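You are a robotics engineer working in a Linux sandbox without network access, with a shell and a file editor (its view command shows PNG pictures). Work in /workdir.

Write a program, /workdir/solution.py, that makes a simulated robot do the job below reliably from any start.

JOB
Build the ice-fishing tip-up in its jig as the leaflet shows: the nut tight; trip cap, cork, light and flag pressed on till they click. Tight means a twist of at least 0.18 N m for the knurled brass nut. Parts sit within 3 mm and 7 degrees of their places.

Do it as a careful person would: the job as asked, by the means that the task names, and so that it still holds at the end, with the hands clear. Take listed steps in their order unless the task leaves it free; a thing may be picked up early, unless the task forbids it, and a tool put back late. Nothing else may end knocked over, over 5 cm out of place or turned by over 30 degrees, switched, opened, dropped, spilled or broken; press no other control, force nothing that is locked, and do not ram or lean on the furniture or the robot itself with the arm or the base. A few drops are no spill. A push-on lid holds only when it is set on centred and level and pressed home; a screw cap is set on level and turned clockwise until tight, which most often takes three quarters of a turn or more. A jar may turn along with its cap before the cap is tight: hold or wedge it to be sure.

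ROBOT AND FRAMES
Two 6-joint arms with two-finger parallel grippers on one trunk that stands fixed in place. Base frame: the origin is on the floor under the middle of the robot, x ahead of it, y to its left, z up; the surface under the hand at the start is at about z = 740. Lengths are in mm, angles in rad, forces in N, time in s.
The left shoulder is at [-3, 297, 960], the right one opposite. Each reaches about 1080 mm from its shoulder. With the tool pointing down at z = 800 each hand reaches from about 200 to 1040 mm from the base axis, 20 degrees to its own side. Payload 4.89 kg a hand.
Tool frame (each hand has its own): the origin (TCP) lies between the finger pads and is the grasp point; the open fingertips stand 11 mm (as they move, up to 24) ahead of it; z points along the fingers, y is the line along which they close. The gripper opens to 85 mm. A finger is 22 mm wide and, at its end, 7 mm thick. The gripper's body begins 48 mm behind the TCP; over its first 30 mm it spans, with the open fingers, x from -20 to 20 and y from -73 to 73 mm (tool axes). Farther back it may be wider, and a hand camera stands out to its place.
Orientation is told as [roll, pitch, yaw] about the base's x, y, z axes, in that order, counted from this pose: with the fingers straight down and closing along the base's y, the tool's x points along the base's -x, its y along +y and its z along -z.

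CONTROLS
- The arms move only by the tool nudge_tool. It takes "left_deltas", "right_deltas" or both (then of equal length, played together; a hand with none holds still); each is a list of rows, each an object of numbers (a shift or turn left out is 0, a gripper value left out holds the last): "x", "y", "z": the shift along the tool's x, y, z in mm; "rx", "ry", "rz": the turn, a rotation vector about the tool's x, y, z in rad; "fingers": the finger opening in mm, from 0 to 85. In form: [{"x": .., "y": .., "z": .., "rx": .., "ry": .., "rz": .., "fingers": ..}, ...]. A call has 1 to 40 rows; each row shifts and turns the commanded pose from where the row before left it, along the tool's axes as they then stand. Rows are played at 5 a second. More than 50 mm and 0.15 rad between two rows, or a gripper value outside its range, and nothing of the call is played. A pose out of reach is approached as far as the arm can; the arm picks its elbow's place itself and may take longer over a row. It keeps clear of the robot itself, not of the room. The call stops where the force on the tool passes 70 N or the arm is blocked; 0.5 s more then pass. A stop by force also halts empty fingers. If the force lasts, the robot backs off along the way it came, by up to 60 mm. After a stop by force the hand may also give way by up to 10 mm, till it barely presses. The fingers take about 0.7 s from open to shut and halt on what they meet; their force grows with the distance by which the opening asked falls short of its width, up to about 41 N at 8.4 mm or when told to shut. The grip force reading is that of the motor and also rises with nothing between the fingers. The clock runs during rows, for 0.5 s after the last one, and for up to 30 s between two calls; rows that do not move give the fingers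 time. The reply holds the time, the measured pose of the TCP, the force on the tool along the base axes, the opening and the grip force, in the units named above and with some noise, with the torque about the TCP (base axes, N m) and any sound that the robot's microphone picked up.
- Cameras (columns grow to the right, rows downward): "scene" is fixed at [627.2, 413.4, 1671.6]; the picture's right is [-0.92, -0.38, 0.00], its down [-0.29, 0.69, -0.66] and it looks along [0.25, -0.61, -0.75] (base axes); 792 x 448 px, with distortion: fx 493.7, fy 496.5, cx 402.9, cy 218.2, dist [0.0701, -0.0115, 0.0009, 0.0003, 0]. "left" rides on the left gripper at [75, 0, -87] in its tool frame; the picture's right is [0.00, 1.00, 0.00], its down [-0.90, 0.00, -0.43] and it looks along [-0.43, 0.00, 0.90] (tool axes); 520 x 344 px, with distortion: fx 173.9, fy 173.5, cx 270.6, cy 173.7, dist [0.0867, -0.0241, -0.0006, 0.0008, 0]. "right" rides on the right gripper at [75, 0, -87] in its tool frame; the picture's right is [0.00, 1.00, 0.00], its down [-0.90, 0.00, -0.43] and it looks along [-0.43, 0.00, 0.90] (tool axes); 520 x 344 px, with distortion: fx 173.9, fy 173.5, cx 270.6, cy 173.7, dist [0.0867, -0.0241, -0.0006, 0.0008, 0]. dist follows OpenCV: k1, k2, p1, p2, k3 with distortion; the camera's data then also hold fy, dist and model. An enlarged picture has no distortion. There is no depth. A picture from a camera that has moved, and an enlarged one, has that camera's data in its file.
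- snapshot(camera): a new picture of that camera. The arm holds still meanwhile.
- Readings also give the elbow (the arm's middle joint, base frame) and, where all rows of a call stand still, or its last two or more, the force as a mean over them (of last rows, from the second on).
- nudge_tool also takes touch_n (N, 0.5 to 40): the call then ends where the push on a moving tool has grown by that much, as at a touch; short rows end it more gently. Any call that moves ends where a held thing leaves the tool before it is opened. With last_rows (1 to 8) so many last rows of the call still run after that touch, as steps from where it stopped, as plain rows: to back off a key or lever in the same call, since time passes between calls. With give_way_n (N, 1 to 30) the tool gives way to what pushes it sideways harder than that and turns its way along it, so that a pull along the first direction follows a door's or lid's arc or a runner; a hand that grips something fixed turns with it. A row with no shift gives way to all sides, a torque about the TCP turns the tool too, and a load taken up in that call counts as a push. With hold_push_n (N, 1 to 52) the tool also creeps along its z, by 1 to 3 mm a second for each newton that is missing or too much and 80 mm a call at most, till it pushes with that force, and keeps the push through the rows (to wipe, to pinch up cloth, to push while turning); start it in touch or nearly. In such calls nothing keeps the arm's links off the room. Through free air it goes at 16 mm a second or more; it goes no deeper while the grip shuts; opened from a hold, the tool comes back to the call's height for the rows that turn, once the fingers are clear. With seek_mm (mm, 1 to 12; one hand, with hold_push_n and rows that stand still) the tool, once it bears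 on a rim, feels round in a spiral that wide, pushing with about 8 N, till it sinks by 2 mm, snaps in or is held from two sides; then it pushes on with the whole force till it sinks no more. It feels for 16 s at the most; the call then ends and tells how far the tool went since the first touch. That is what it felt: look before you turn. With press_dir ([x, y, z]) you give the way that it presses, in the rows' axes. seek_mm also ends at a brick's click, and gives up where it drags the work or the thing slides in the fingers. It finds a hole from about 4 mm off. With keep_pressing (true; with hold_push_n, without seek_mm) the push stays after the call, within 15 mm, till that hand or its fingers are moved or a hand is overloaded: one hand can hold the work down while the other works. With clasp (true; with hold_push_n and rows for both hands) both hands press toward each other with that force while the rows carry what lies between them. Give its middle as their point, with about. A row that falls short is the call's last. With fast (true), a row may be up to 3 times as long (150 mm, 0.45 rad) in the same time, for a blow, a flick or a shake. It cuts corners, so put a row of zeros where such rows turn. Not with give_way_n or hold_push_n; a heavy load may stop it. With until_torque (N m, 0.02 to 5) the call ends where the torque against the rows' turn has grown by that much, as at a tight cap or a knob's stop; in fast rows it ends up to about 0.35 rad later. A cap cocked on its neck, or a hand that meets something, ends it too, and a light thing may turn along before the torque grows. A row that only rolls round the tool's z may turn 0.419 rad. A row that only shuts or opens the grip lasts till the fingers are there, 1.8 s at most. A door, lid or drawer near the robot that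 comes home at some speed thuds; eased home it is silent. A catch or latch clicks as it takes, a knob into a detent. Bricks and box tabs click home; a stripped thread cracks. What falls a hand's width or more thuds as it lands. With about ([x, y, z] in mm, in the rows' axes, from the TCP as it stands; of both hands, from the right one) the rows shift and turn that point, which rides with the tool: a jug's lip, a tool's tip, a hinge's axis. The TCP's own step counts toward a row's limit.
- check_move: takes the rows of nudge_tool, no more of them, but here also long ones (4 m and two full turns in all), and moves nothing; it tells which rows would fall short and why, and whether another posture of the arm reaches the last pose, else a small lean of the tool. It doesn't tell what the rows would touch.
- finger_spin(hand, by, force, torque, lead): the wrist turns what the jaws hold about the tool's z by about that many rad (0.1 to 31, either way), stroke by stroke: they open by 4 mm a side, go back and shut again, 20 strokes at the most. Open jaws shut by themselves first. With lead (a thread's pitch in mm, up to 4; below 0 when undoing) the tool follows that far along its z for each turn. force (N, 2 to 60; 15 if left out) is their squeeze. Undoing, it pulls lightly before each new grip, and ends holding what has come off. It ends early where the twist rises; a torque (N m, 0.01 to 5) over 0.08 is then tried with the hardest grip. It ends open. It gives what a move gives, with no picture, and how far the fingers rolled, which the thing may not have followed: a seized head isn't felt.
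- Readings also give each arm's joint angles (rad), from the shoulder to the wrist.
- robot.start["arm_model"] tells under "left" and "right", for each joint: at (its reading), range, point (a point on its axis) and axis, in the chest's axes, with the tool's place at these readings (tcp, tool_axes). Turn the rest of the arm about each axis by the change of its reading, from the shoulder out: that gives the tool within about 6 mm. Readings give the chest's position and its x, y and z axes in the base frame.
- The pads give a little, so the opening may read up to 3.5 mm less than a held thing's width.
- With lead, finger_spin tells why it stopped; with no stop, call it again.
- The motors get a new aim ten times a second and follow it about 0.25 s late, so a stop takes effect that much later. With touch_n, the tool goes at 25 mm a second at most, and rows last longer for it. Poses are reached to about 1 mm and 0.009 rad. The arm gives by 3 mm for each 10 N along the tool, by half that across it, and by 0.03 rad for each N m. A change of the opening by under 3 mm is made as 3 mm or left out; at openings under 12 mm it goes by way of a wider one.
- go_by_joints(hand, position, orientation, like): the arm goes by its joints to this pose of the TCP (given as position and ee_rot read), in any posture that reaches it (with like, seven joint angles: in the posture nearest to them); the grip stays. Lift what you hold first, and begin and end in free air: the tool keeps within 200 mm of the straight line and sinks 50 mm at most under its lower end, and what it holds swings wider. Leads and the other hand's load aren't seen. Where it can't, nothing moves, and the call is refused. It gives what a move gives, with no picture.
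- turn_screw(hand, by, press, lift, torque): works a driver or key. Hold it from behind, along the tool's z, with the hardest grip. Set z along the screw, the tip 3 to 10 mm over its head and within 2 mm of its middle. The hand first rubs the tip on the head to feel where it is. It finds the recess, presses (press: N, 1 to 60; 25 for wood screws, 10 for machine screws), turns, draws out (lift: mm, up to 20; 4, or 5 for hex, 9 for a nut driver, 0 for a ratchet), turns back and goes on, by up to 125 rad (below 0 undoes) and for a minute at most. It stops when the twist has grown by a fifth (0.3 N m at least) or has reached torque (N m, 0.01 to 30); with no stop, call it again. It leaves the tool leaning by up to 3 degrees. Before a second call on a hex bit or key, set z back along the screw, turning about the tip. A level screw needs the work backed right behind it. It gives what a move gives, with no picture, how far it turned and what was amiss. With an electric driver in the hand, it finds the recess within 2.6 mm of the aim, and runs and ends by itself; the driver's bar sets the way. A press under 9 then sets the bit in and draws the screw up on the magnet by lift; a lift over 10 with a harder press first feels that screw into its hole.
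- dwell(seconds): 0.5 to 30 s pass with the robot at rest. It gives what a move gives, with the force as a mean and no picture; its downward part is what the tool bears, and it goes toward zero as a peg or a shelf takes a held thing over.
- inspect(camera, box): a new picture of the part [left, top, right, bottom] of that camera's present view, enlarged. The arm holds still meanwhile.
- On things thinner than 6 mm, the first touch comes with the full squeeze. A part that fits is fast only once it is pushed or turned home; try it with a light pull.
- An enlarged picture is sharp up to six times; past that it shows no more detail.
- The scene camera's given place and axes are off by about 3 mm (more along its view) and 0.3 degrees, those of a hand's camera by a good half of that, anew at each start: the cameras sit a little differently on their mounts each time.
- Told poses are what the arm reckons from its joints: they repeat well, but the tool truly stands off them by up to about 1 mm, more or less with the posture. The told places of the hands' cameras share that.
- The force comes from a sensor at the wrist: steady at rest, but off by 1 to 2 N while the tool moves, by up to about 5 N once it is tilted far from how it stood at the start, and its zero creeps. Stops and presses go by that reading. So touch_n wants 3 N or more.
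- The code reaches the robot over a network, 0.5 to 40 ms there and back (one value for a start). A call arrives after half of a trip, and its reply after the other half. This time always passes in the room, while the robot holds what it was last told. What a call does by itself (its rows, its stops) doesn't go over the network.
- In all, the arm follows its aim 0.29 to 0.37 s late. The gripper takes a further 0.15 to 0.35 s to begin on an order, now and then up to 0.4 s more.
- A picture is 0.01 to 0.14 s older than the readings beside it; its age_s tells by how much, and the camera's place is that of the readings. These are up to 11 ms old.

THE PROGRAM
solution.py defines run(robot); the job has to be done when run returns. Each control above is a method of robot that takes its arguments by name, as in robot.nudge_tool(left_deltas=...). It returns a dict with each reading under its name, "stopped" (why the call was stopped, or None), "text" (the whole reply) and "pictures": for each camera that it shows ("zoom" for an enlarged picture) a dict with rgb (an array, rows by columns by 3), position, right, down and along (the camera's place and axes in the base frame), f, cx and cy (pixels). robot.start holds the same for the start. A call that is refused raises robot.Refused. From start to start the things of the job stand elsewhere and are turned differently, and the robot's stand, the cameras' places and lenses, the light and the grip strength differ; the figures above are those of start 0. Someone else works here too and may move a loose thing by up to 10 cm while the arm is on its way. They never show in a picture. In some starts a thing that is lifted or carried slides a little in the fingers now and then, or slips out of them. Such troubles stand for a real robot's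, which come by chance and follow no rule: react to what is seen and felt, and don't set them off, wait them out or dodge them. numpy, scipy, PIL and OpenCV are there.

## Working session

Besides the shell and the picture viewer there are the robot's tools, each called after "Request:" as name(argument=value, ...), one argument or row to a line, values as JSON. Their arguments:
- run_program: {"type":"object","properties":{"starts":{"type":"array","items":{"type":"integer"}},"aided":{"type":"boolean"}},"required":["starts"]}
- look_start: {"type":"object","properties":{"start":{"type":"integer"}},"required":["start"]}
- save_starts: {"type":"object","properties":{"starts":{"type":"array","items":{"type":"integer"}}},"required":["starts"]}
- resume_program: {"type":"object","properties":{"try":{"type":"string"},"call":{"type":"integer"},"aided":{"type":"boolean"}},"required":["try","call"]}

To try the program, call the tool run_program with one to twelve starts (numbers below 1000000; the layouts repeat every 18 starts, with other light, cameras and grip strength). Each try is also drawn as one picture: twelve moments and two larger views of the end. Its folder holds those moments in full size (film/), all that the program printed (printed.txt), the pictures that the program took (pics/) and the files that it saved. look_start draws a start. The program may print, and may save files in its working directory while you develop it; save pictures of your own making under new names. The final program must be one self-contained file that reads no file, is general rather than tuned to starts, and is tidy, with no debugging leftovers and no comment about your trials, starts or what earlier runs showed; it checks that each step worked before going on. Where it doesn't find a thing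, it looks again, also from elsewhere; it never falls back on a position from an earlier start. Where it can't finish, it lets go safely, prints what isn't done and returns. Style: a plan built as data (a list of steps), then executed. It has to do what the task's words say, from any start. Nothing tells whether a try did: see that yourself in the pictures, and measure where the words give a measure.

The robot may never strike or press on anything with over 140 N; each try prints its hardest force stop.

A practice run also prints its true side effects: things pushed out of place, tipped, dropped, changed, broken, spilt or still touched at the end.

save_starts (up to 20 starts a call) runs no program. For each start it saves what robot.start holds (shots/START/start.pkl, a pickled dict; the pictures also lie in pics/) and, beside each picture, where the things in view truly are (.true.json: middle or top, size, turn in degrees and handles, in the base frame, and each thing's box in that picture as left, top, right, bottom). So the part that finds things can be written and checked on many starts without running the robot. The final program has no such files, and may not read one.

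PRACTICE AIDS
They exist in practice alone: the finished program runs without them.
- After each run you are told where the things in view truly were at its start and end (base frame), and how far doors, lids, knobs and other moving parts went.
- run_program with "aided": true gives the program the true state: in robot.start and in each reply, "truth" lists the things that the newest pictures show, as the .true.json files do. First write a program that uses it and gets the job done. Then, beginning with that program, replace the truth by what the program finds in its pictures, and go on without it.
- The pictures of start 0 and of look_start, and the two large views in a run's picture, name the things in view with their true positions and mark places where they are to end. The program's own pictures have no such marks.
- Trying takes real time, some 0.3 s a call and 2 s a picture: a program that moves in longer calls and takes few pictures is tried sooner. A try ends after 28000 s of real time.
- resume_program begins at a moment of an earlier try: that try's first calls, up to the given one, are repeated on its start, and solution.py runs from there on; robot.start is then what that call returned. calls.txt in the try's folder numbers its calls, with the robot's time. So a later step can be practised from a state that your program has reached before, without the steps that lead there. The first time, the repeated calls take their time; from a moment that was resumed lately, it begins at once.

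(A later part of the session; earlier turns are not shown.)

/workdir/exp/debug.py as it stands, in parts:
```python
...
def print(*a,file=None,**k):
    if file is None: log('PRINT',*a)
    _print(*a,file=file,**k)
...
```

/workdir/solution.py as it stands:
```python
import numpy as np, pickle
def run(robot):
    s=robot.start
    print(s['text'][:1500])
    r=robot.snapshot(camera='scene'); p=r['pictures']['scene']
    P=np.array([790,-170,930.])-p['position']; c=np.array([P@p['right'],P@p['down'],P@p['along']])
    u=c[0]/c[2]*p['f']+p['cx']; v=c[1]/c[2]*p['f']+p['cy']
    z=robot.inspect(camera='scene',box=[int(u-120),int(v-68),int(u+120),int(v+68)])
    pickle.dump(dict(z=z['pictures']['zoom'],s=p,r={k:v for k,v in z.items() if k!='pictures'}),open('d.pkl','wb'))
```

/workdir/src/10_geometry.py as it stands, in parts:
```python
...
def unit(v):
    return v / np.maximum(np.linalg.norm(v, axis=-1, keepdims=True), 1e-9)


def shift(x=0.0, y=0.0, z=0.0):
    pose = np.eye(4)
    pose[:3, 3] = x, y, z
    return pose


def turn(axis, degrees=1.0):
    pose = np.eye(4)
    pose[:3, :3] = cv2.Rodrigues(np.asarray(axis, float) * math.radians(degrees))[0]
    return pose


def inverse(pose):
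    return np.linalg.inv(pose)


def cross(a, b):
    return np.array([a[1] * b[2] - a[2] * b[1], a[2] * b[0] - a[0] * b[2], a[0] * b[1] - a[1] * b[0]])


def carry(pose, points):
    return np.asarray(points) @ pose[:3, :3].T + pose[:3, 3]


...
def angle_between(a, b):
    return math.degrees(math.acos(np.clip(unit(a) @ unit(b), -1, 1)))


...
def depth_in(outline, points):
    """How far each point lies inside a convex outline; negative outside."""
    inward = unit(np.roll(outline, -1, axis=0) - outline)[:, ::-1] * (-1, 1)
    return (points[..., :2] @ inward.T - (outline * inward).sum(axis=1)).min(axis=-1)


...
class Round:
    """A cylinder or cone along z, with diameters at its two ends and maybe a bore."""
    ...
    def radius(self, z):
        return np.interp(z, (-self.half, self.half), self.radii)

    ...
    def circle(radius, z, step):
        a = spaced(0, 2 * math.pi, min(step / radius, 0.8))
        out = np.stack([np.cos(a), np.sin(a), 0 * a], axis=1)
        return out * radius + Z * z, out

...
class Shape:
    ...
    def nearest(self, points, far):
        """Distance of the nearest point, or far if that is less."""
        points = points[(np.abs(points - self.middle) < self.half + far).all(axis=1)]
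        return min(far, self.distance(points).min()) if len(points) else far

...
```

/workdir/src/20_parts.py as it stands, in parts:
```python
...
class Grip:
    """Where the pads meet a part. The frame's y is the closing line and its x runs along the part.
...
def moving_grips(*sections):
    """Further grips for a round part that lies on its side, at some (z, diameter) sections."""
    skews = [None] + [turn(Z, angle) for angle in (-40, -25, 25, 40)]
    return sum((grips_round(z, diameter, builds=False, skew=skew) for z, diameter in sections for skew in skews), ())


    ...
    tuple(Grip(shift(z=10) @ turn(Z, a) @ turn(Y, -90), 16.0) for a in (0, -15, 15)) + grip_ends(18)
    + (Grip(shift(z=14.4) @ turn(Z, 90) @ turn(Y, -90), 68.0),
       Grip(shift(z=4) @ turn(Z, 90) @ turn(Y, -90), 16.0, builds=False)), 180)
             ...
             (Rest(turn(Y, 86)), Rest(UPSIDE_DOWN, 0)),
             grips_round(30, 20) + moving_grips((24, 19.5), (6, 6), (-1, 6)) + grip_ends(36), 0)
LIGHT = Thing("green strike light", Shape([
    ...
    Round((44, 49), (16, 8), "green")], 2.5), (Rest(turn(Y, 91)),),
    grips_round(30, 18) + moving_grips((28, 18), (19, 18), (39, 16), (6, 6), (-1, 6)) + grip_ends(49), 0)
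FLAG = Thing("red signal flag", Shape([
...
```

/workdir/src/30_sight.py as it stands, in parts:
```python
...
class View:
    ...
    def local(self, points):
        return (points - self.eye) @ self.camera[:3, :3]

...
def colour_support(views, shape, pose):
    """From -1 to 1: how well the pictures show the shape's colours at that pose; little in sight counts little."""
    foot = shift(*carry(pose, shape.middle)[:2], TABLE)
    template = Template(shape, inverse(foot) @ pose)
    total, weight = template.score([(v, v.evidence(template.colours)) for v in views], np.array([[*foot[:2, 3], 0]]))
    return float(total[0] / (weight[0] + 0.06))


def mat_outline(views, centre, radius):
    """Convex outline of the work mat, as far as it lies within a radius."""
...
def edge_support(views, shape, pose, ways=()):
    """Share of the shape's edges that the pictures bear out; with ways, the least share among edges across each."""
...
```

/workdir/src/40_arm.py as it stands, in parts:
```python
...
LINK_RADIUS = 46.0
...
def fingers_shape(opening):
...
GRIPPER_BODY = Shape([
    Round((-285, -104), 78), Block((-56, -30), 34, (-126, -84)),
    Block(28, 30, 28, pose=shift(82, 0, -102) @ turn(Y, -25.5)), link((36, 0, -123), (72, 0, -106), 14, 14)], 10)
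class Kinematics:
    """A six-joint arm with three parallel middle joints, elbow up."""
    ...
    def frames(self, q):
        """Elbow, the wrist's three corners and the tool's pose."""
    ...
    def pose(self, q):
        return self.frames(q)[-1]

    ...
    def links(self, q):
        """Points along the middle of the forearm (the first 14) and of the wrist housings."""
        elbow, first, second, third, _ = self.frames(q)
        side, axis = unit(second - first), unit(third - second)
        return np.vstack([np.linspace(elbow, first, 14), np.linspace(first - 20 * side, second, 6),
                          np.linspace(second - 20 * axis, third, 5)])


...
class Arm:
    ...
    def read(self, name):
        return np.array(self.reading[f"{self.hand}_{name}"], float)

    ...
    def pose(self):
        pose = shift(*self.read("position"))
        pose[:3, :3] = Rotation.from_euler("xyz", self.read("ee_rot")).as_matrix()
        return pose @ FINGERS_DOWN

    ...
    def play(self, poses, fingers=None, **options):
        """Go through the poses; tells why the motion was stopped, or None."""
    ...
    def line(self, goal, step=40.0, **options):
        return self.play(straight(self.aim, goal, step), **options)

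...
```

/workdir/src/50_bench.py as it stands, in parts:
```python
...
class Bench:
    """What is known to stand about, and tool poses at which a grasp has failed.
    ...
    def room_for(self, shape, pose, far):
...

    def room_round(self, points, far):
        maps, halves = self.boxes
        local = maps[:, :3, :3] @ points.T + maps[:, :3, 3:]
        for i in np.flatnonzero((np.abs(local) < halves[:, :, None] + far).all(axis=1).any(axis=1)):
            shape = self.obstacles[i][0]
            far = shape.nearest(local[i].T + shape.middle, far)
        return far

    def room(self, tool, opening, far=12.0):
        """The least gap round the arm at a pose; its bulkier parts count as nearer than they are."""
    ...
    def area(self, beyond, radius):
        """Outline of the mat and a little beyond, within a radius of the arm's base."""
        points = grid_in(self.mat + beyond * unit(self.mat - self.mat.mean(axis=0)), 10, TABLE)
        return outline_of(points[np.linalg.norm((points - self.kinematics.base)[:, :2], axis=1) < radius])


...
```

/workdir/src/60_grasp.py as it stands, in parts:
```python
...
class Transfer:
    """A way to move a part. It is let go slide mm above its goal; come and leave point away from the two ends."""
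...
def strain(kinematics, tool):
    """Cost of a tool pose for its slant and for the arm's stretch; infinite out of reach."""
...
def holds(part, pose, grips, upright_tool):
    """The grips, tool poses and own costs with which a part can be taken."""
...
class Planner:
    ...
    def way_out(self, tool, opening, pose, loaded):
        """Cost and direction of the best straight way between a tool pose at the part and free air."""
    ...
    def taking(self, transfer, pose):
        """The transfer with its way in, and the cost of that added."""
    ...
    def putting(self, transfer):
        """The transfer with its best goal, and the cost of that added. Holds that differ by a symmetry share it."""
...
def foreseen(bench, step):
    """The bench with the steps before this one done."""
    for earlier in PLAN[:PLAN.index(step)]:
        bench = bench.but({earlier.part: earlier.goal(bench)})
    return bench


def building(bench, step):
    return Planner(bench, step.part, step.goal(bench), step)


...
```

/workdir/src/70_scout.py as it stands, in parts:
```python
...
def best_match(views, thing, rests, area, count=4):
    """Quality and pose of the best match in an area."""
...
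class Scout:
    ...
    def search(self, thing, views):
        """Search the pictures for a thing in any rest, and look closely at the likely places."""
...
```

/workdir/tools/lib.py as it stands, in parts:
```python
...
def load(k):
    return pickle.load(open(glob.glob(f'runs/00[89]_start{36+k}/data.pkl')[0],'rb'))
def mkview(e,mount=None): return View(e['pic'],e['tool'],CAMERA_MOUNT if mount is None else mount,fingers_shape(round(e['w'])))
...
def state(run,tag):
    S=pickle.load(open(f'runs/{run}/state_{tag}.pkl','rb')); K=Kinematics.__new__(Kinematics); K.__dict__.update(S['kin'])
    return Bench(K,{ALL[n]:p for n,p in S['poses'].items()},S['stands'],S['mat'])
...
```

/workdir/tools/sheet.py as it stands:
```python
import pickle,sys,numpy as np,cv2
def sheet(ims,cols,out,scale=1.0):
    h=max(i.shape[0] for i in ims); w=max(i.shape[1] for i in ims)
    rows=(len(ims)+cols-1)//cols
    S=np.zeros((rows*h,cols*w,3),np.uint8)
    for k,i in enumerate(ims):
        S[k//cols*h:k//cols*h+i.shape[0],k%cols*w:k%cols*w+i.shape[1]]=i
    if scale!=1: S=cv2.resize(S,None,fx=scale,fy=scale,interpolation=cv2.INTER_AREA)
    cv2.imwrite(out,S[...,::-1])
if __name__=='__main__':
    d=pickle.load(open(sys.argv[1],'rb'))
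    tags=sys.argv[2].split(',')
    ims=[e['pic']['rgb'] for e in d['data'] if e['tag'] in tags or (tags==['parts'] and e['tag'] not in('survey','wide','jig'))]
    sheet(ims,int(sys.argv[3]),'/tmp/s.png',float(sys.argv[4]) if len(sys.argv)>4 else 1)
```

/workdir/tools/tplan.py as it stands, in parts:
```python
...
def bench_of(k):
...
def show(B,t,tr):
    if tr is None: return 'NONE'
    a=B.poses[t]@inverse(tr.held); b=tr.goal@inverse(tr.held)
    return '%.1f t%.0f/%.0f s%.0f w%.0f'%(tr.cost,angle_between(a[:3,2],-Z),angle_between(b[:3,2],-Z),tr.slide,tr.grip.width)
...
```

```bash
cd /workdir && cat > /tmp/t.py <<'E'
exec(open('tools/lib.py').read())
D=pickle.load(open('runs/016_start7/d.pkl','rb')); z=D['z']; im=z['rgb'].copy(); print(im.shape)
B=state('015_start7','build1'); q=np.array([0.321, 1.155, 0.855, 2.133, 2.079, -1.798]); L=B.kinematics.links(q)
def px(P):
    P=np.atleast_2d(P)-z['position']; c=np.column_stack([P@z['right'],P@z['down'],P@z['along']]); return c[:,:2]/c[:,2:]*z['f']+(z['cx'],z['cy']),c[:,2]
uv,d=px(L)
for u,dd in zip(uv,d): cv2.circle(im,tuple(np.int32(u).tolist()),2,(255,0,255),-1)
for i in (13,14,19,24): cv2.circle(im,tuple(np.int32(uv[i]).tolist()),int(46*z['f']/d[i]),(255,255,0),1)
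cv2.circle(im,tuple(np.int32(px([795,-174,904])[0][0]).tolist()),4,(255,0,0),-1)
cv2.imwrite('/tmp/v.png',im[:,:,::-1])
E
python /tmp/t.py
```

```text
(447, 792, 3)
```

View /tmp/v.png

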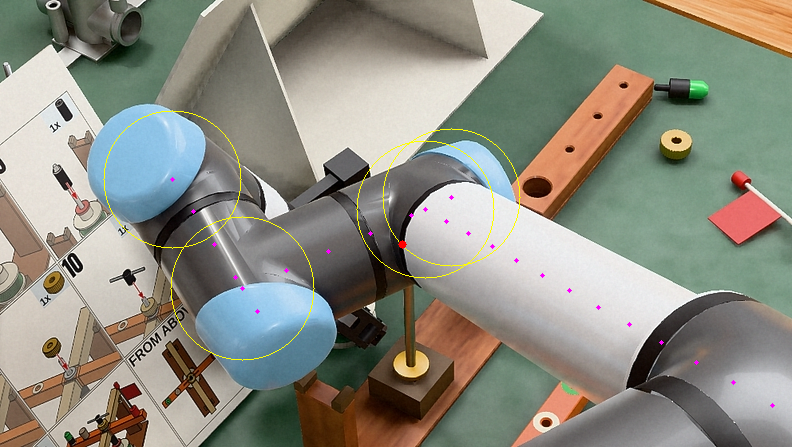

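View /workdir/runs/016_start7/film.png

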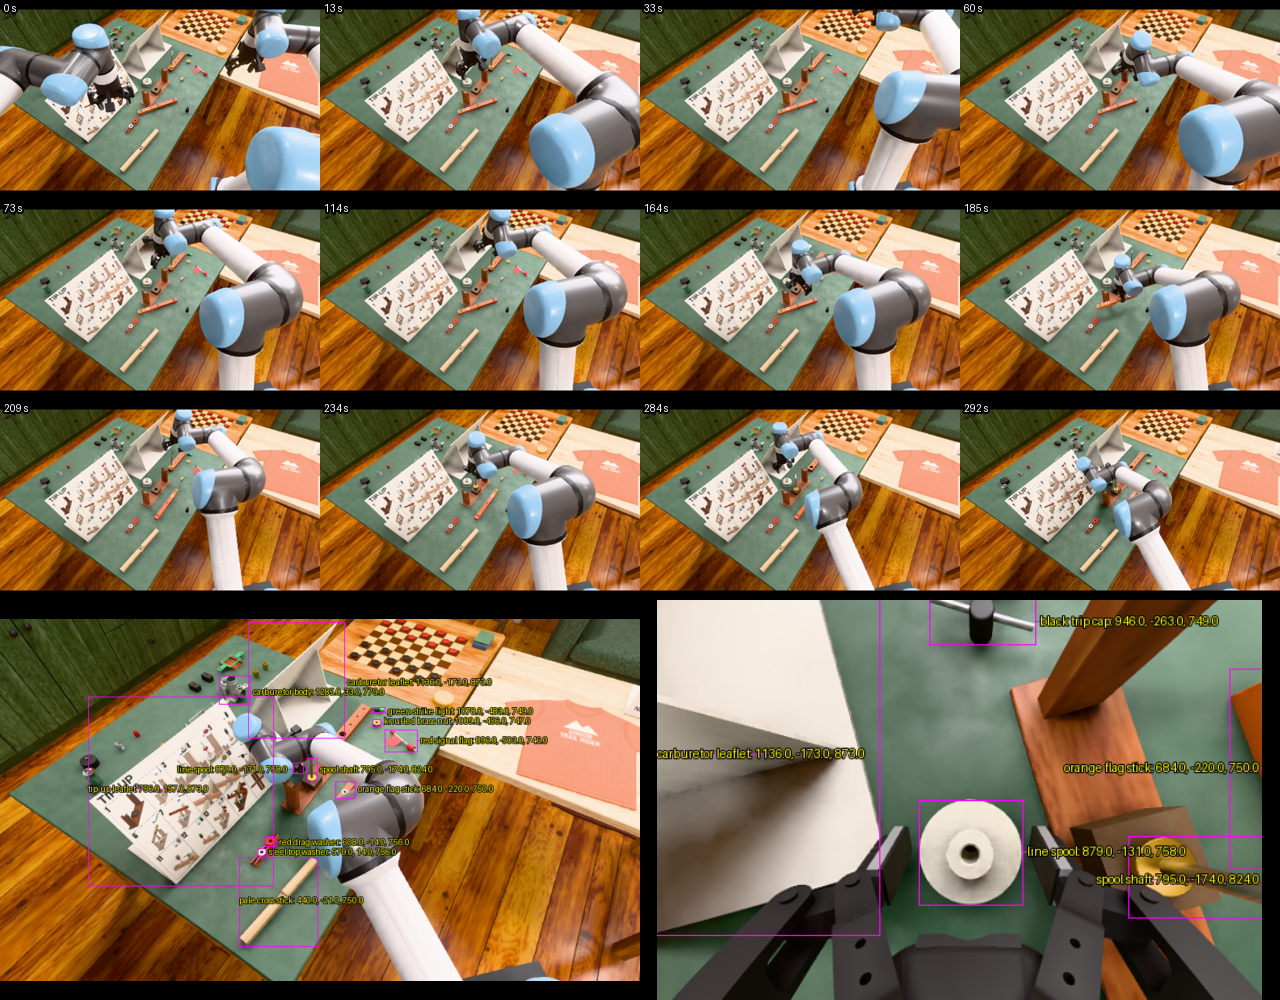

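```bash
cd /workdir && cat > exp/probe_arm.py <<'E'
import pickle
def run(robot):
    K=Kinematics.__new__(Kinematics); K.__dict__.update(base=np.array([60.,-420.1,960.1]),limits=np.array([[-2.97,2.97],[-1.66,1.95],[0.03,2.86],[-1.15,4.76],[-2.97,2.97],[-3.05,3.05]]),upper=424.957,fore=392.032,aside=133.98,wrist=99.99,tool=242.02,reach=1078.9)
    arm=Arm.__new__(Arm); arm.robot=robot; arm.hand='right'; arm.reading=robot.start; arm.aim=arm.pose; arm.heard=''
    B=Bench(K); top=np.array([795.3,-174.2,903.5])
    def q_of(o,s,h,ang=0.0,q4=2.3):
        d=top-K.base; R=math.hypot(*d[:2]); pan=math.atan2(d[1],d[0])-math.asin(s/R); far=math.sqrt(R*R-s*s)-o; high=d[2]+h
        span=math.hypot(far,high); el=math.acos((span**2-K.upper**2-K.fore**2)/(2*K.upper*K.fore)); sh=math.atan2(far,high)-math.asin(K.fore*math.sin(el)/span)
        return np.array([pan,sh,el,sh+el+math.pi/2-ang,q4,0.0])
    def qnow(): return arm.read('joint angles')[[0,1,3,4,5,6]]
    def goq(q):
        r=arm.play(B.arc(qnow(),q,30))
        if r: print('stopped',r)
    arm.line(shift(-60,-30,230)@arm.aim)
    goq(q_of(60,0,220)); res=[]
    grid=[(o,0) for o in (-25,0,20,35,50,65)]+[(0,s) for s in (-60,-45,-25,25,60,100,134,160,180)]+[(35,s) for s in (-40,-20,30,60,100,134,160)]+[(-25,s) for s in (-45,-25,60,134)]+[(55,134)]
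    for o,s in grid:
        goq(q_of(o,s,120)); hit=None
        for h in np.arange(99,-10,-3):
            arm.play([K.pose(q_of(o,s,h))])
            if 'leant' in arm.reading['text'] or arm.reading['stopped']:
                hit=[l for l in arm.reading['text'].split('\n') if 'leant' in l]; break
        q=qnow(); f=K.frames(q); d=top-f[1]; out=np.array([math.cos(q[0]),math.sin(q[0]),0]); side=cross(Z,out); fd=unit(f[1]-f[0])
        print(o,s,'h',h,'osz',np.round([d@out,d@side,d[2]]),'fore',np.round([d@fd,d@cross(side,fd)]),hit and hit[0][10:],flush=True)
        res.append((q,hit)); goq(q_of(o,s,120))
    robot.snapshot(camera='scene')
    pickle.dump(res,open('res.pkl','wb'))
E
cat src/10* src/20* src/25* src/30* src/40* src/50* exp/probe_arm.py > solution.py
```

```text
(no output)
```

Request:
resume_program(
  try="015_start7",
  call=113,
)

```text
start 7: the program ran to its end; ended at 877 s after 674 calls; force stops 0; side effects: none; picture: runs/017_start7/film.png
truly, at the start (base frame, mm): spool shaft middle [969.0, -318.0, 824.0], turned -45.0 degrees; line spool middle [879.0, -131.0, 758.0], turned -12.0 degrees; red drag washer middle [608.0, -14.0, 756.0], turned -45.0 degrees; black guide tube middle [611.0, -325.0, 758.0], turned -37.0 degrees; pale cross stick middle [440.0, -21.0, 750.0], turned -51.0 degrees; orange flag stick middle [679.0, -160.0, 750.0], turned -81.0 degrees; steel top washer middle [579.0, 14.0, 756.0], turned -43.0 degrees; knurled brass nut middle [1009.0, -456.0, 747.0], turned 48.0 degrees; red signal flag middle [896.0, -503.0, 746.0], turned 112.0 degrees; green strike light middle [1078.0, -483.0, 749.0], turned -107.0 degrees; hook cork middle [856.0, -357.0, 749.0], turned -166.0 degrees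; tip-up leaflet middle [756.0, 157.0, 873.0], turned -47.0 degrees
truly, at the end (base frame, mm): spool shaft middle [795.0, -173.0, 824.0], turned -45.0 degrees; line spool middle [879.0, -131.0, 758.0], turned -12.0 degrees; red drag washer middle [608.0, -14.0, 756.0], turned -45.0 degrees; black guide tube middle [611.0, -325.0, 758.0], turned -37.0 degrees; pale cross stick middle [440.0, -21.0, 750.0], turned -51.0 degrees; orange flag stick middle [684.0, -220.0, 750.0], turned 135.0 degrees; steel top washer middle [579.0, 14.0, 756.0], turned -43.0 degrees; red signal flag middle [896.0, -503.0, 746.0], turned 112.0 degrees; hook cork middle [856.0, -357.0, 749.0], turned -166.0 degrees; carburetor leaflet middle [1137.0, -171.0, 873.0], turned 135.0 degrees
-25 0 h 54 osz [-25.  -0. -57.] fore [-12.  61.] forearm leant on something, up to 10 N
0 0 h 60 osz [  0.   1. -63.] fore [20. 60.] forearm leant on something, up to 13 N
20 0 h 60 osz [ 20.  -0. -63.] fore [43. 50.] forearm leant on something, up to 15 N
35 0 h 57 osz [ 36.  -0. -59.] fore [58. 38.] forearm leant on something, up to 8 N
50 0 h 42 osz [ 50.  -0. -43.] fore [65. 13.] forearm leant on something, up to 7 N
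65 0 h 3 osz [65. -0. -5.] fore [ 56. -33.] forearm leant on something, up to 15 N
0 -60 h 6 osz [ -1. -60.  -6.] fore [2. 6.] forearm leant on something, up to 6 N
0 -45 h 18 osz [ -1. -46. -19.] fore [ 7. 18.] forearm leant on something, up to 8 N
0 -25 h 54 osz [  0. -24. -54.] fore [18. 51.] forearm leant on something, up to 5 N
0 25 h 60 osz [  0.  25. -61.] fore [20. 58.] forearm leant on something, up to 7 N
0 60 h 39 osz [  1.  61. -39.] fore [15. 36.] forearm leant on something, up to 6 N
0 100 h 54 osz [  0. 101. -57.] fore [21. 53.] forearm leant on something, up to 13 N
0 134 h 57 osz [ -0. 135. -57.] fore [21. 53.] forearm leant on something, up to 6 N
0 160 h 54 osz [ -0. 160. -56.] fore [21. 52.] forearm leant on something, up to 12 N
0 180 h -9 osz [  0. 180.   9.] fore [-4. -8.] None
35 -40 h 6 osz [ 36. -40.  -3.] fore [ 33. -15.] forearm leant on something, up to 13 N
35 -20 h 51 osz [ 34. -19. -51.] fore [53. 30.] forearm leant on something, up to 5 N
35 30 h 54 osz [ 34.  28. -57.] fore [55. 36.] forearm leant on something, up to 11 N
35 60 h 12 osz [ 35.  61. -16.] fore [38. -4.] forearm leant on something, up to 17 N
35 100 h -9 osz [ 35. 101.   9.] fore [ 25. -26.] None
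35 134 h 54 osz [ 34. 133. -55.] fore [56. 33.] forearm leant on something, up to 7 N
35 160 h -9 osz [ 35. 161.   9.] fore [ 24. -27.] None
-25 -45 h 21 osz [-25. -44. -22.] fore [-19.  27.] forearm leant on something, up to 5 N
-25 -25 h 48 osz [-25. -24. -51.] fore [-14.  55.] forearm leant on something, up to 9 N
-25 60 h 21 osz [-25.  61. -22.] fore [-19.  28.] forearm leant on something, up to 7 N
-25 134 h 54 osz [-25. 135. -57.] fore [-8. 61.] forearm leant on something, up to 13 N
55 134 h -9 osz [ 55. 135.   9.] fore [ 39. -40.] None
```

```bash
cd /workdir && cat tools/tp.sh tools/tplan.py; cat tools/tfall.py; grep -n "LINK_RADIUS\|links" src/*.py
```

```text
export OMP_NUM_THREADS=1 OPENBLAS_NUM_THREADS=1; (python tools/tplan.py 0 1 2 3 4 5 6 7 8 > /tmp/a.txt & python tools/tplan.py 9 10 11 12 13 14 15 16 17 > /tmp/b.txt; wait); cat /tmp/a.txt /tmp/b.txt | sed -E 's/ s0//g'
exec(open('/workdir/tools/lib.py').read())
S0=pickle.load(open(sorted(glob.glob('shots/*/start.pkl'))[0],'rb'))
MATS=pickle.load(open('exp/mats.pkl','rb'))
def bench_of(k):
    S=pickle.load(open(f'shots/{k}/start.pkl','rb'))
    K=Kinematics(S['arm_model']['right'],np.array(S['chest position']))
    R=REF[k]['poses']
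    B=Bench(K,{ALL[n]:P for n,P in R.items() if ALL[n] is not STAND},tuple(P for n,P in R.items() if ALL[n] is STAND))
    J=B.poses[JIG]
    if J[:3,0]@(J[:3,3]-K.base)<0: B.poses[JIG]=J@turn(Z,180)
    for t,P in list(B.poses.items()):
        if t in (JIG,HOLDER,RACK,SHAFT,RED_WASHER,STEEL_WASHER): continue
        low=carry(P,t.shape.hull)[:,2].min()
        if low<742.5: B.poses[t]=shift(z=740-low)@P
    B=replace(B,mat=MATS[k])
    return B.but({})
def show(B,t,tr):
    if tr is None: return 'NONE'
    a=B.poses[t]@inverse(tr.held); b=tr.goal@inverse(tr.held)
    return '%.1f t%.0f/%.0f s%.0f w%.0f'%(tr.cost,angle_between(a[:3,2],-Z),angle_between(b[:3,2],-Z),tr.slide,tr.grip.width)
if __name__=='__main__':
  for k in map(int,sys.argv[1:]):
    B=bench_of(k); out=[]; t0=time.time()
    for st in PLAN[1:]:
        F=foreseen(B,st)
        if gap((st.part.shape,B.poses[st.part]),(JIG.shape,B.poses[JIG]),25)<25:
            tr=staging(B,st,F); out.append('EARLY %s %s'%(st.part.name.split()[-1][:4],show(B,st.part,tr)))
            if tr: B=B.but({st.part:tr.goal})
    for st in PLAN:
        t1=time.time(); n=st.part.name.split()[-1][:4]
        tr=building(B,st).search(B.poses[st.part],EASY)
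        if tr is None:
            tr=staging(B,st,B); out.append('%s %s (%.0fs)'%(n,show(B,st.part,tr),time.time()-t1))
            if tr: B=B.but({st.part:tr.goal})
        B=B.but({st.part:st.goal(B)})
    print(k,'%.0fs'%(time.time()-t0),' | '.join(out),flush=True)
_a=__import__('sys').argv[1:]; __name__='x'; exec(open('/workdir/tools/tplan.py').read())
rng=np.random.default_rng(int(_a[0]))
for st in PLAN:
    t=st.part
    if _a[2:] and not any(w in t.name for w in _a[2:]): continue
    for ri,rest in enumerate(t.rests):
        if rest.lift: continue
        res=[]; t0=time.time()
        for n in range(int(_a[1])):
            B=foreseen(bench_of(int(rng.integers(18))),st)
            while True:
                c=B.poses[JIG][:3,3]+np.r_[rng.uniform(-250,250,2),0]; P=shift(c[0],c[1],TABLE)@turn(Z,rng.uniform(0,360))@t.laid(rest)
                if depth_in(B.mat,c[None])[0]>40 and np.hypot(*(c-B.kinematics.base)[:2])<960 and B.but({t:None}).room_for(t.shape,P,10)>=8: break
            B=B.but({t:P}); r='X'
            for m in range(4):
                if building(B,st).search(B.poses[t],EASY+2*m): r=str(m); break
                tr=staging(B,st,B) if m<3 else None
                if tr:
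                    G=tr.goal
                    if t.leanings and min(angle_between(G[2,:3],r_.tipped[2,:3]) for r_ in t.rests)>10:
                        r_=min(t.rests,key=lambda r_:angle_between(G[2,:3],r_.tipped[2,:3])); G=shift(*carry(G,t.shape.middle)[:2],TABLE)@turn(Z,heading(G[:3,0]))@t.laid(r_)
                    B=B.but({t:G}); continue
                if building(B,st).search(B.poses[t]): r='h%d'%m
                else: r='X%d@%.0f'%(m,np.hypot(*(c-B.kinematics.base)[:2]))
                break
            res.append(r)
        print(t.name.split()[-1],ri,' '.join(res),'%.0fs'%(time.time()-t0),flush=True)
src/40_arm.py:7:LINK_RADIUS = 46.0
src/40_arm.py:98:    def links(self, q):
src/50_bench.py:75:        links = self.kinematics.links(joints)
src/50_bench.py:76:        return min(self.room_round(links, far + LINK_RADIUS + 12) - 12, links[:, 2].min() - self.floor - 15,
src/50_bench.py:77:                   GRIPPER_BODY.nearest(carry(inverse(tool), links[:14]), far + LINK_RADIUS + 10) - 10) - LINK_RADIUS
```

```bash
cd /workdir && python - <<'E'
import re
def sub(f,a,b):
    s=open(f).read(); assert s.count(a)==1,(f,a,s.count(a)); open(f,'w').write(s.replace(a,b))
sub('src/40_arm.py','LINK_RADIUS = 46.0\n','ARM_RADIUS, WRIST_RADIUS = 61.0, 44.0\n')
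sub('src/40_arm.py','Round((-285, -104), 78)','Round((-300, -104), 78)')
sub('src/40_arm.py','''        """Points along the middle of the forearm (the first 14) and of the wrist housings."""
        elbow, first, second, third, _ = self.frames(q)
        side, axis = unit(second - first), unit(third - second)
        return np.vstack([np.linspace(elbow, first, 14), np.linspace(first - 20 * side, second, 6),
                          np.linspace(second - 20 * axis, third, 5)])
''','''        """Points along the middle of the arm's long links, and of the wrist housings."""
        elbow, first, second, third, _ = self.frames(q)
        side, axis = unit(second - first), unit(third - second)
        arm = [np.linspace((self.base + elbow) / 2, elbow, 8) + 138 * side, np.linspace(elbow, elbow + 138 * side, 5),
               np.linspace(elbow, first + 8 * unit(first - elbow), 20) + 7 * side]
        wrist = [np.linspace(first - 28 * side, second, 8), np.linspace(second - 28 * axis, third, 6)]
        return np.vstack(arm), np.vstack(wrist)
''')
sub('src/50_bench.py','''    def room_round(self, points, far):
        maps, halves = self.boxes
''','''    def room_round(self, points, radius, far):
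        """The room round balls of some radius."""
        maps, halves = self.boxes
        far = min(far + radius, points[:, 2].min() - self.floor - 10)
''')
sub('src/50_bench.py','''            far = shape.nearest(local[i].T + shape.middle, far)
        return far
''','''            far = shape.nearest(local[i].T + shape.middle, far)
        return far - radius
''')
sub('src/50_bench.py','''        links = self.kinematics.links(joints)
        return min(self.room_round(links, far + LINK_RADIUS + 12) - 12, links[:, 2].min() - self.floor - 15,
                   GRIPPER_BODY.nearest(carry(inverse(tool), links[:14]), far + LINK_RADIUS + 10) - 10) - LINK_RADIUS
''','''        arm, wrist = self.kinematics.links(joints)
        far = GRIPPER_BODY.nearest(carry(inverse(tool), arm), far + ARM_RADIUS) - ARM_RADIUS
        return min(self.room_round(arm, ARM_RADIUS + 3, far), self.room_round(wrist, WRIST_RADIUS + 5, far))
''')
# grips
sub('src/20_parts.py','''    + (Grip(shift(z=14.4) @ turn(Z, 90) @ turn(Y, -90), 68.0),''','''    + (Grip(shift(z=14.4) @ turn(Z, 90) @ turn(Y, -90), 68.0, builds=False),''')
sub('src/20_parts.py','moving_grips((24, 19.5), (6, 6), (-1, 6))','moving_grips((39, 20), (24, 19.5), (6, 6), (-1, 6))')
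sub('src/20_parts.py','moving_grips((28, 18), (19, 18), (39, 16), (6, 6), (-1, 6))','moving_grips((47, 16), (39, 16), (28, 18), (19, 18), (6, 6), (-1, 6))')
E
time bash tools/tp.sh
```

```text
0 16s nut 0.4 t15/15 w28 (0s) | ligh 0.6 t0/1 w18 (1s)
1 25s EARLY spoo 1.6 t15/15 w24 | EARLY ligh 1.7 t15/15 w6 | cap 2.2 t0/0 w68 (4s)
2 22s EARLY cork 1.3 t23/22 w20 | stic 3.2 t0/0 w22 (1s)
3 21s ligh 1.2 t0/1 w6 (2s)
4 35s nut 0.2 t15/15 w28 (0s) | cap 2.1 t0/0 w68 (4s) | ligh 3.9 t45/47 w16 (10s)
5 18s nut 0.1 t15/15 w28 (0s) | ligh 1.2 t1/1 w49 (2s)
6 17s EARLY stic 1.1 t23/23 w22 | EARLY cork 1.5 t15/11 w20 | nut 0.3 t23/23 w28 (0s) | ligh 0.6 t0/1 w18 (1s)
7 37s EARLY spoo 0.6 t0/0 w58 | EARLY stic 0.4 t0/0 w22 | nut 0.2 t23/22 w28 (0s) | cap 3.1 t15/15 w68 (4s) | ligh 4.7 t38/36 w16 (1s) | flag 0.9 t2/5 w21 (2s)
8 19s EARLY cap 0.5 t15/15 w16 | flag 0.9 t15/15 w21 (1s)
9 16s cork 1.4 t23/21 w20 (1s)
10 24s EARLY cork 3.2 t1/2 w20 | ligh 0.6 t0/1 w18 (1s) | flag 1.1 t15/15 w21 (1s)
11 22s EARLY flag 1.9 t9/12 w21 | stic 2.1 t30/30 w22 (1s)
12 49s EARLY ligh 4.4 t45/45 w6 | cork 2.3 t3/4 w36 (3s) | flag 3.0 t9/15 w21 (1s)
13 22s EARLY flag 1.1 t23/20 w21 | ligh 0.9 t15/15 w16 (1s)
14 28s EARLY cork 3.9 t17/5 w20 | EARLY flag 1.0 t1/10 w21 | stic 4.1 t23/23 w22 (1s) | nut 0.1 t15/15 w28 (0s) | ligh 1.7 t0/1 w16 (2s)
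15 24s EARLY spoo 1.0 t15/15 w58 | nut 0.9 t23/23 w28 (1s) | ligh 1.0 t8/7 w16 (1s) | flag 3.5 t8/8 w21 (3s)
16 22s EARLY stic 0.5 t0/0 w22 | EARLY flag 1.7 t23/25 w21 | cork 0.6 t8/6 w20 (1s) | ligh 0.6 t8/8 w18 (1s)
17 19s nut 0.1 t15/15 w28 (0s) | cork 2.9 t38/8 w36 (5s) | ligh 0.5 t8/5 w18 (1s)
real	3m46.850s
user	7m12.335s
sys	0m0.654s
```

```bash
cd /workdir && cat > /tmp/t.py <<'E'
__name__='x'; exec(open('tools/tplan.py').read())
st=PLAN[8]
for k in (1,4,7,0):
    B=foreseen(bench_of(k),st); P=building(B,st); pose=B.poses[CAP]
    print(k,pose[:3,3],pose[2,:3],len(B.stands),show(B,CAP,P.search(pose)))
    r=[]
    for grip,tool,cost in holds(CAP,pose,[g for g in CAP.grips if g.builds],False):
        tr=Transfer(cost,grip,inverse(tool)@pose); s=strain(B.kinematics,tool)
        if s<9 and cost<1: r.append((P.putting(tr).cost,P.taking(tr,pose).cost,cost,s,angle_between(tool[:3,2],-Z)))
    r.sort(key=lambda a:min(a[0],50)+min(a[1],50)+a[3]); print(np.round(r[:4],1))
print(state('015_start6','build7').stands)
E
python /tmp/t.py
```

```text
1 [ 649.62 -624.62  740.  ] [-0. -0.  1.] 2 NONE
[[ 1.   inf  0.2  0.1  7.5]
 [ 1.   inf  0.2  0.1  7.5]
 [ 1.   inf  0.2  0.1 15. ]
 [ 1.   inf  0.2  0.1  0. ]]
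4 [ 652.63 -591.54  740.  ] [-0.  0.  1.] 2 NONE
[[1.  inf 0.2 0.1 0. ]
 [1.  inf 0.2 0.1 0. ]
 [1.  inf 0.2 0.1 7.5]
 [1.  inf 0.2 0.2 7.5]]
7 [ 945.42 -263.35  740.01] [ 0. -0.  1.] 2 NONE
[[ 1.   inf  0.2  0.   7.5]
 [ 1.   inf  0.2  0.   7.5]
 [ 1.   inf  0.2  0.  15. ]
 [ 1.1  inf  0.2  0.  15. ]]
0 [ 956.82 -677.24  740.  ] [-0. -0.  1.] 2 1.2 t23/22 s0 w16
[[ 1.1  0.2  0.2  0.1 22.5]
 [ 1.   0.2  0.2  0.2 15. ]
 [ 1.1  0.2  0.2  0.3 22.5]
 [ 1.   0.2  0.2  0.5 15. ]]
(array([[   0.  ,   -1.  ,   -0.  , 1130.63],
       [   1.  ,    0.  ,    0.  , -476.93],
       [  -0.  ,   -0.  ,    1.  ,  740.78],
       [   0.  ,    0.  ,    0.  ,    1.  ]]), array([[   0.15,    0.99,   -0.  , 1155.04],
       [  -0.99,    0.15,   -0.  ,  -10.02],
       [  -0.  ,    0.  ,    1.  ,  740.73],
       [   0.  ,    0.  ,    0.  ,    1.  ]]), array([[  -0.  ,    1.  ,   -0.  ,  508.73],
       [  -1.  ,   -0.  ,    0.  , -810.17],
       [   0.  ,    0.  ,    1.  ,  740.76],
       [   0.  ,    0.  ,    0.  ,    1.  ]]))
```

View /workdir/runs/015_start6/film/00_0s.png

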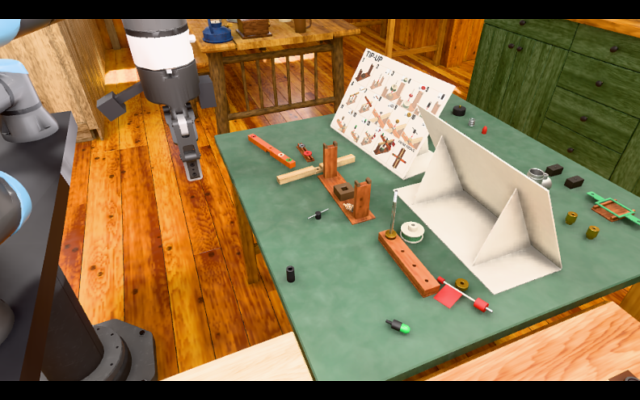

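```bash
cd /workdir && cat > /tmp/t.py <<'E'
__name__='x'; exec(open('tools/tplan.py').read())
st=PLAN[8]
B=foreseen(bench_of(4),st); P=building(B,st); pose=B.poses[CAP]
for grip,tool,cost in holds(CAP,pose,[g for g in CAP.grips if g.builds],True):
    f=fingers_shape(32)
    print(round(cost,1),round(gap((f,tool),(CAP.shape,pose),5),1),round(P.bench.room(tool,32,7),1),round(P.bench.room_for(f,tool,7),1),round(P.bench.room_for(GRIPPER_BODY,tool,20),1),P.way_out(tool,32,pose,True)[0])
print({t.name:round(gap((CAP.shape,pose),(t.shape,p),200)) for t,p in B.poses.items()})
D=load(6); print(D.keys() if isinstance(D,dict) else len(D)); 
E
python /tmp/t.py; ls tools
```

```text
0.2 5 -1.0 -3.2 20 inf
0.2 5 -1.0 -3.2 20 inf
1.6 5 -1.0 -1.9 20 1.5727744588771773
1.6 5 -1.0 -1.9 20 1.5727744588771773
0.9 5 -1.0 -0.5 20 2.8169161836448193
0.9 5 -1.0 -0.5 20 2.8169161836448193
0.4 5 -1.0 -3.2 20 inf
0.4 5 -1.0 -3.2 20 inf
0.2 5 -1.0 -2.0 20 inf
0.2 5 -1.0 -0.5 20 inf
1.6 5 -1.0 -1.3 20 1.5719120613705762
1.6 5 -1.0 -1.3 20 1.5719120613705762
0.9 5 -1.0 -1.4 20 2.815761996364727
0.9 5 -1.0 -1.4 20 2.815761996364727
0.4 5 -1.0 -1.7 20 inf
0.4 5 -1.0 -1.7 20 inf
0.2 5 -1.0 -0.1 20 inf
0.2 5 -1.0 -0.1 20 inf
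1.6 5 -1.0 -2.0 20 1.572720777097742
1.6 5 -1.0 -2.0 20 1.572720777097742
0.9 5 -1.0 -0.7 20 2.8168443411212882
0.9 5 -1.0 -0.7 20 2.8168443411212882
0.4 5 -1.0 -0.8 20 inf
0.4 5 -1.0 -0.8 20 inf
{'jig': 200, 'shaft holder': 200, 'washer rack': 200, 'spool shaft': 200, 'line spool': 200, 'red drag washer': 200, 'black guide tube': 200, 'pale cross stick': 200, 'orange flag stick': 200, 'steel top washer': 200, 'knurled brass nut': 200, 'black trip cap': 0, 'hook cork': 200, 'green strike light': 200, 'red signal flag': 13}
dict_keys(['data', 'truth', 'jig'])
build.sh
colours.py
dims.py
dims2.py
leaf.py
lg.sh
lib.py
map.py
mkref.py
mont.py
rect.py
res.sh
sheet.py
stand.py
sum.sh
tfall.py
tp.sh
tplan.py
ts.sh
tsearch.py
why.py
```

```bash
cd /workdir && cat tools/tsearch.py | head -30; cat > /tmp/t.py <<'E'
_a=__import__('sys').argv[1:]
__name__='x'; exec(open('tools/tplan.py').read())
for k in map(int,_a):
    D=load(k); d=D['data']
    if k==int(_a[0]): print({a:len(b) for a,b in d.items()} if isinstance(d,dict) else (len(d),d[0].keys(),[e.get('tag') for e in d]))
E
python /tmp/t.py 6
```

```text
exec(open('/workdir/tools/lib.py').read())
def err(t,P,Q):
    e=np.linalg.norm(carry(P,t.shape.middle)-carry(Q,t.shape.middle))
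    a=angle_between(P[:3,2],Q[:3,2])
    if t.period and t is not SHAFT:
        b=angle_between(P[:3,0],Q[:3,0]); 
        if t.period==180 or t in (JIG,HOLDER,RACK): b=min(b,180-b)
        a=max(a,b)
    return e,a
ORDER=[STAND,STAND,JIG,HOLDER,ORANGE_STICK,PALE_STICK,SPOOL,FLAG,SHAFT,LIGHT,RED_WASHER,STEEL_WASHER,RACK,CAP,TUBE,NUT,CORK]
if __name__=='__main__':
  for k in map(int,sys.argv[1:]):
    D=load(k); R=REF[k]['poses']; t0=time.time()
    D2=pickle.load(open(f'runs/010_start{36+k}/data2.pkl','rb'))
    views=[mkview(e) for e in D2['data']]
    sharp=views[:10]
    mat=mat_outline(sharp,np.array([60,-420]),1300)
    area=mat
    known=[]; out=[]
    for t in ORDER:
        vs=views if t is STAND else sharp
        if t is HOLDER:
            more=[mkview(e) for e in D['data'] if e['tag']=='jig'][::2]; views+=more; sharp+=more
            for v in more: v.covers=list(known)
            for v in views: v.camera=v.tool@REF[k]['mount']
            known=[(S,fit_edges(views,S,P,np.array([5,5,.1,.05,.05,2]),5)) for S,P in known]
        g=grid_in(mat+(250 if t is STAND else 5)*unit(mat-mat.mean(0)),10,0); area=outline_of(g[np.hypot(g[:,0]-60,g[:,1]+420)<(1400 if t is STAND else 1070)])
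        for v in vs: v.covers=list(known)
        cands=[]
        for rest in t.rests[:2 if t is FLAG else 1]:
(35, dict_keys(['tag', 'pic', 'tool', 'w']), ['survey', 'survey', 'survey', 'survey', 'wide', 'survey', 'wide', 'survey', 'wide', 'survey', 'wide', 'jig', 'jig', 'jig', 'jig', 'jig', 'jig', 'jig', 'jig', 'jig', 'jig', 'spool shaft', 'line spool', 'red drag washer', 'black guide tube', 'pale cross stick', 'orange flag stick', 'steel top washer', 'knurled brass nut', 'black trip cap', 'red signal flag', 'green strike light', 'hook cork', 'tin of beeswax', 'checker'])
```

```bash
cd /workdir && ls -d runs/010_*; cat > /tmp/t.py <<'E'
_a=__import__('sys').argv[1:]
__name__='x'; exec(open('tools/tplan.py').read())
for k in map(int,_a):
    D2=pickle.load(open(f'runs/010_start{36+k}/data2.pkl','rb'))
    views=[mkview(e) for e in D2['data']][:13]
    B=bench_of(k); B=Bench(B.kinematics,mat=mat_outline(views,B.kinematics.base,1300)); out=[]
    for i in range(3):
        for v in views: v.covers=B.covers
        score,pose=best_match(views,STAND,STAND.rests,B.area(250,1400),8)
        if pose is None: break
        out.append('%.2f c%.2f e%.2f %s in %.0f'%(score,colour_support(views,STAND.shape,pose),edge_support(views,STAND.shape,pose),np.round(pose[:2,3]),depth_in(B.mat,pose[None,:3,3])[0]))
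        B=replace(B,stands=B.stands+(pose,))
    print(k,' | '.join(out),flush=True)
E
export OMP_NUM_THREADS=1; (python /tmp/t.py 0 1 2 3 6 > /tmp/a.txt & python /tmp/t.py 7 10 11 12 14 >/tmp/b.txt; wait); cat /tmp/a.txt /tmp/b.txt; python - <<'E'
import pickle,glob,numpy as np
for f in sorted(glob.glob('/workdir/runs/01[45]*/state_build0.pkl')):
    print(f[14:28],[np.round(p[:2,3]).tolist() for p in pickle.load(open(f,'rb'))['stands']])
E
```

```text
runs/010_start36
runs/010_start37
runs/010_start38
runs/010_start39
runs/010_start42
runs/010_start43
runs/010_start46
runs/010_start47
runs/010_start48
runs/010_start50
0 1.22 c0.57 e0.87 [1129. -476.] in 160 | 1.17 c0.61 e0.81 [1106.   25.] in 109 | 0.66 c0.16 e0.57 [ 507. -850.] in -111
1 1.23 c0.61 e0.86 [1129. -476.] in 155 | 1.20 c0.65 e0.81 [1149.   47.] in 72 | 0.35 c0.15 e0.27 [ 450. -811.] in -166
2 1.11 c0.66 e0.71 [1133. -471.] in 145 | 1.07 c0.65 e0.68 [1153.    0.] in 79 | 0.15 c-0.20 e0.27 [ 459. -974.] in -222
3 1.22 c0.62 e0.85 [1132. -477.] in 156 | 1.11 c0.59 e0.76 [1141.   10.] in 114 | 0.68 c-0.02 e0.70 [ 510. -798.] in -106
6 1.14 c0.58 e0.79 [1131. -475.] in -87 | 1.13 c0.62 e0.76 [1155.   -9.] in -25 | 0.70 c0.03 e0.68 [ 510. -810.] in -107
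7 1.10 c0.61 e0.73 [755. 161.] in 55 | 1.06 c0.53 e0.74 [1134. -167.] in 121 | 0.53 c0.22 e0.40 [ 991. -899.] in -187
10 1.18 c0.61 e0.81 [1124.  -12.] in 66 | 1.12 c0.52 e0.81 [1130. -475.] in 107 | 0.71 c0.15 e0.62 [ 511. -810.] in -105
11 1.21 c0.57 e0.86 [1130. -575.] in 156 | 1.15 c0.64 e0.77 [1088.  -69.] in 102 | 0.95 c0.36 e0.74 [ 509. -910.] in -107
12 1.21 c0.65 e0.82 [1131. -474.] in 93 | 1.16 c0.59 e0.81 [1068.  -10.] in 96 | 0.13 c-0.03 e0.15 [ 480. -982.] in -231
14 1.16 c0.61 e0.79 [1174.  -66.] in 25 | 1.12 c0.51 e0.81 [1131. -571.] in 144 | 0.88 c0.26 e0.73 [ 511. -902.] in -106
014_start0/sta [[1107.0, 28.0], [1130.0, -473.0]]
014_start1/sta [[1130.0, -475.0], [1149.0, 50.0]]
014_start12/st [[1131.0, -474.0], [1067.0, -10.0], [517.0, -882.0]]
014_start7/sta [[758.0, 157.0], [1135.0, -173.0], [932.0, -849.0]]
015_start0/sta [[1108.0, 28.0], [1130.0, -473.0]]
015_start10/st [[1131.0, -474.0], [1124.0, -10.0]]
015_start14/st [[1175.0, -71.0], [1132.0, -573.0], [516.0, -909.0]]
015_start2/sta [[1132.0, -475.0], [1152.0, -2.0], [512.0, -815.0]]
015_start3/sta [[1131.0, -475.0], [1139.0, 10.0]]
015_start4/sta [[1130.0, -525.0], [1048.0, -60.0]]
015_start6/sta [[1131.0, -477.0], [1155.0, -10.0], [509.0, -810.0]]
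015_start7/sta [[758.0, 157.0], [1135.0, -173.0]]
```

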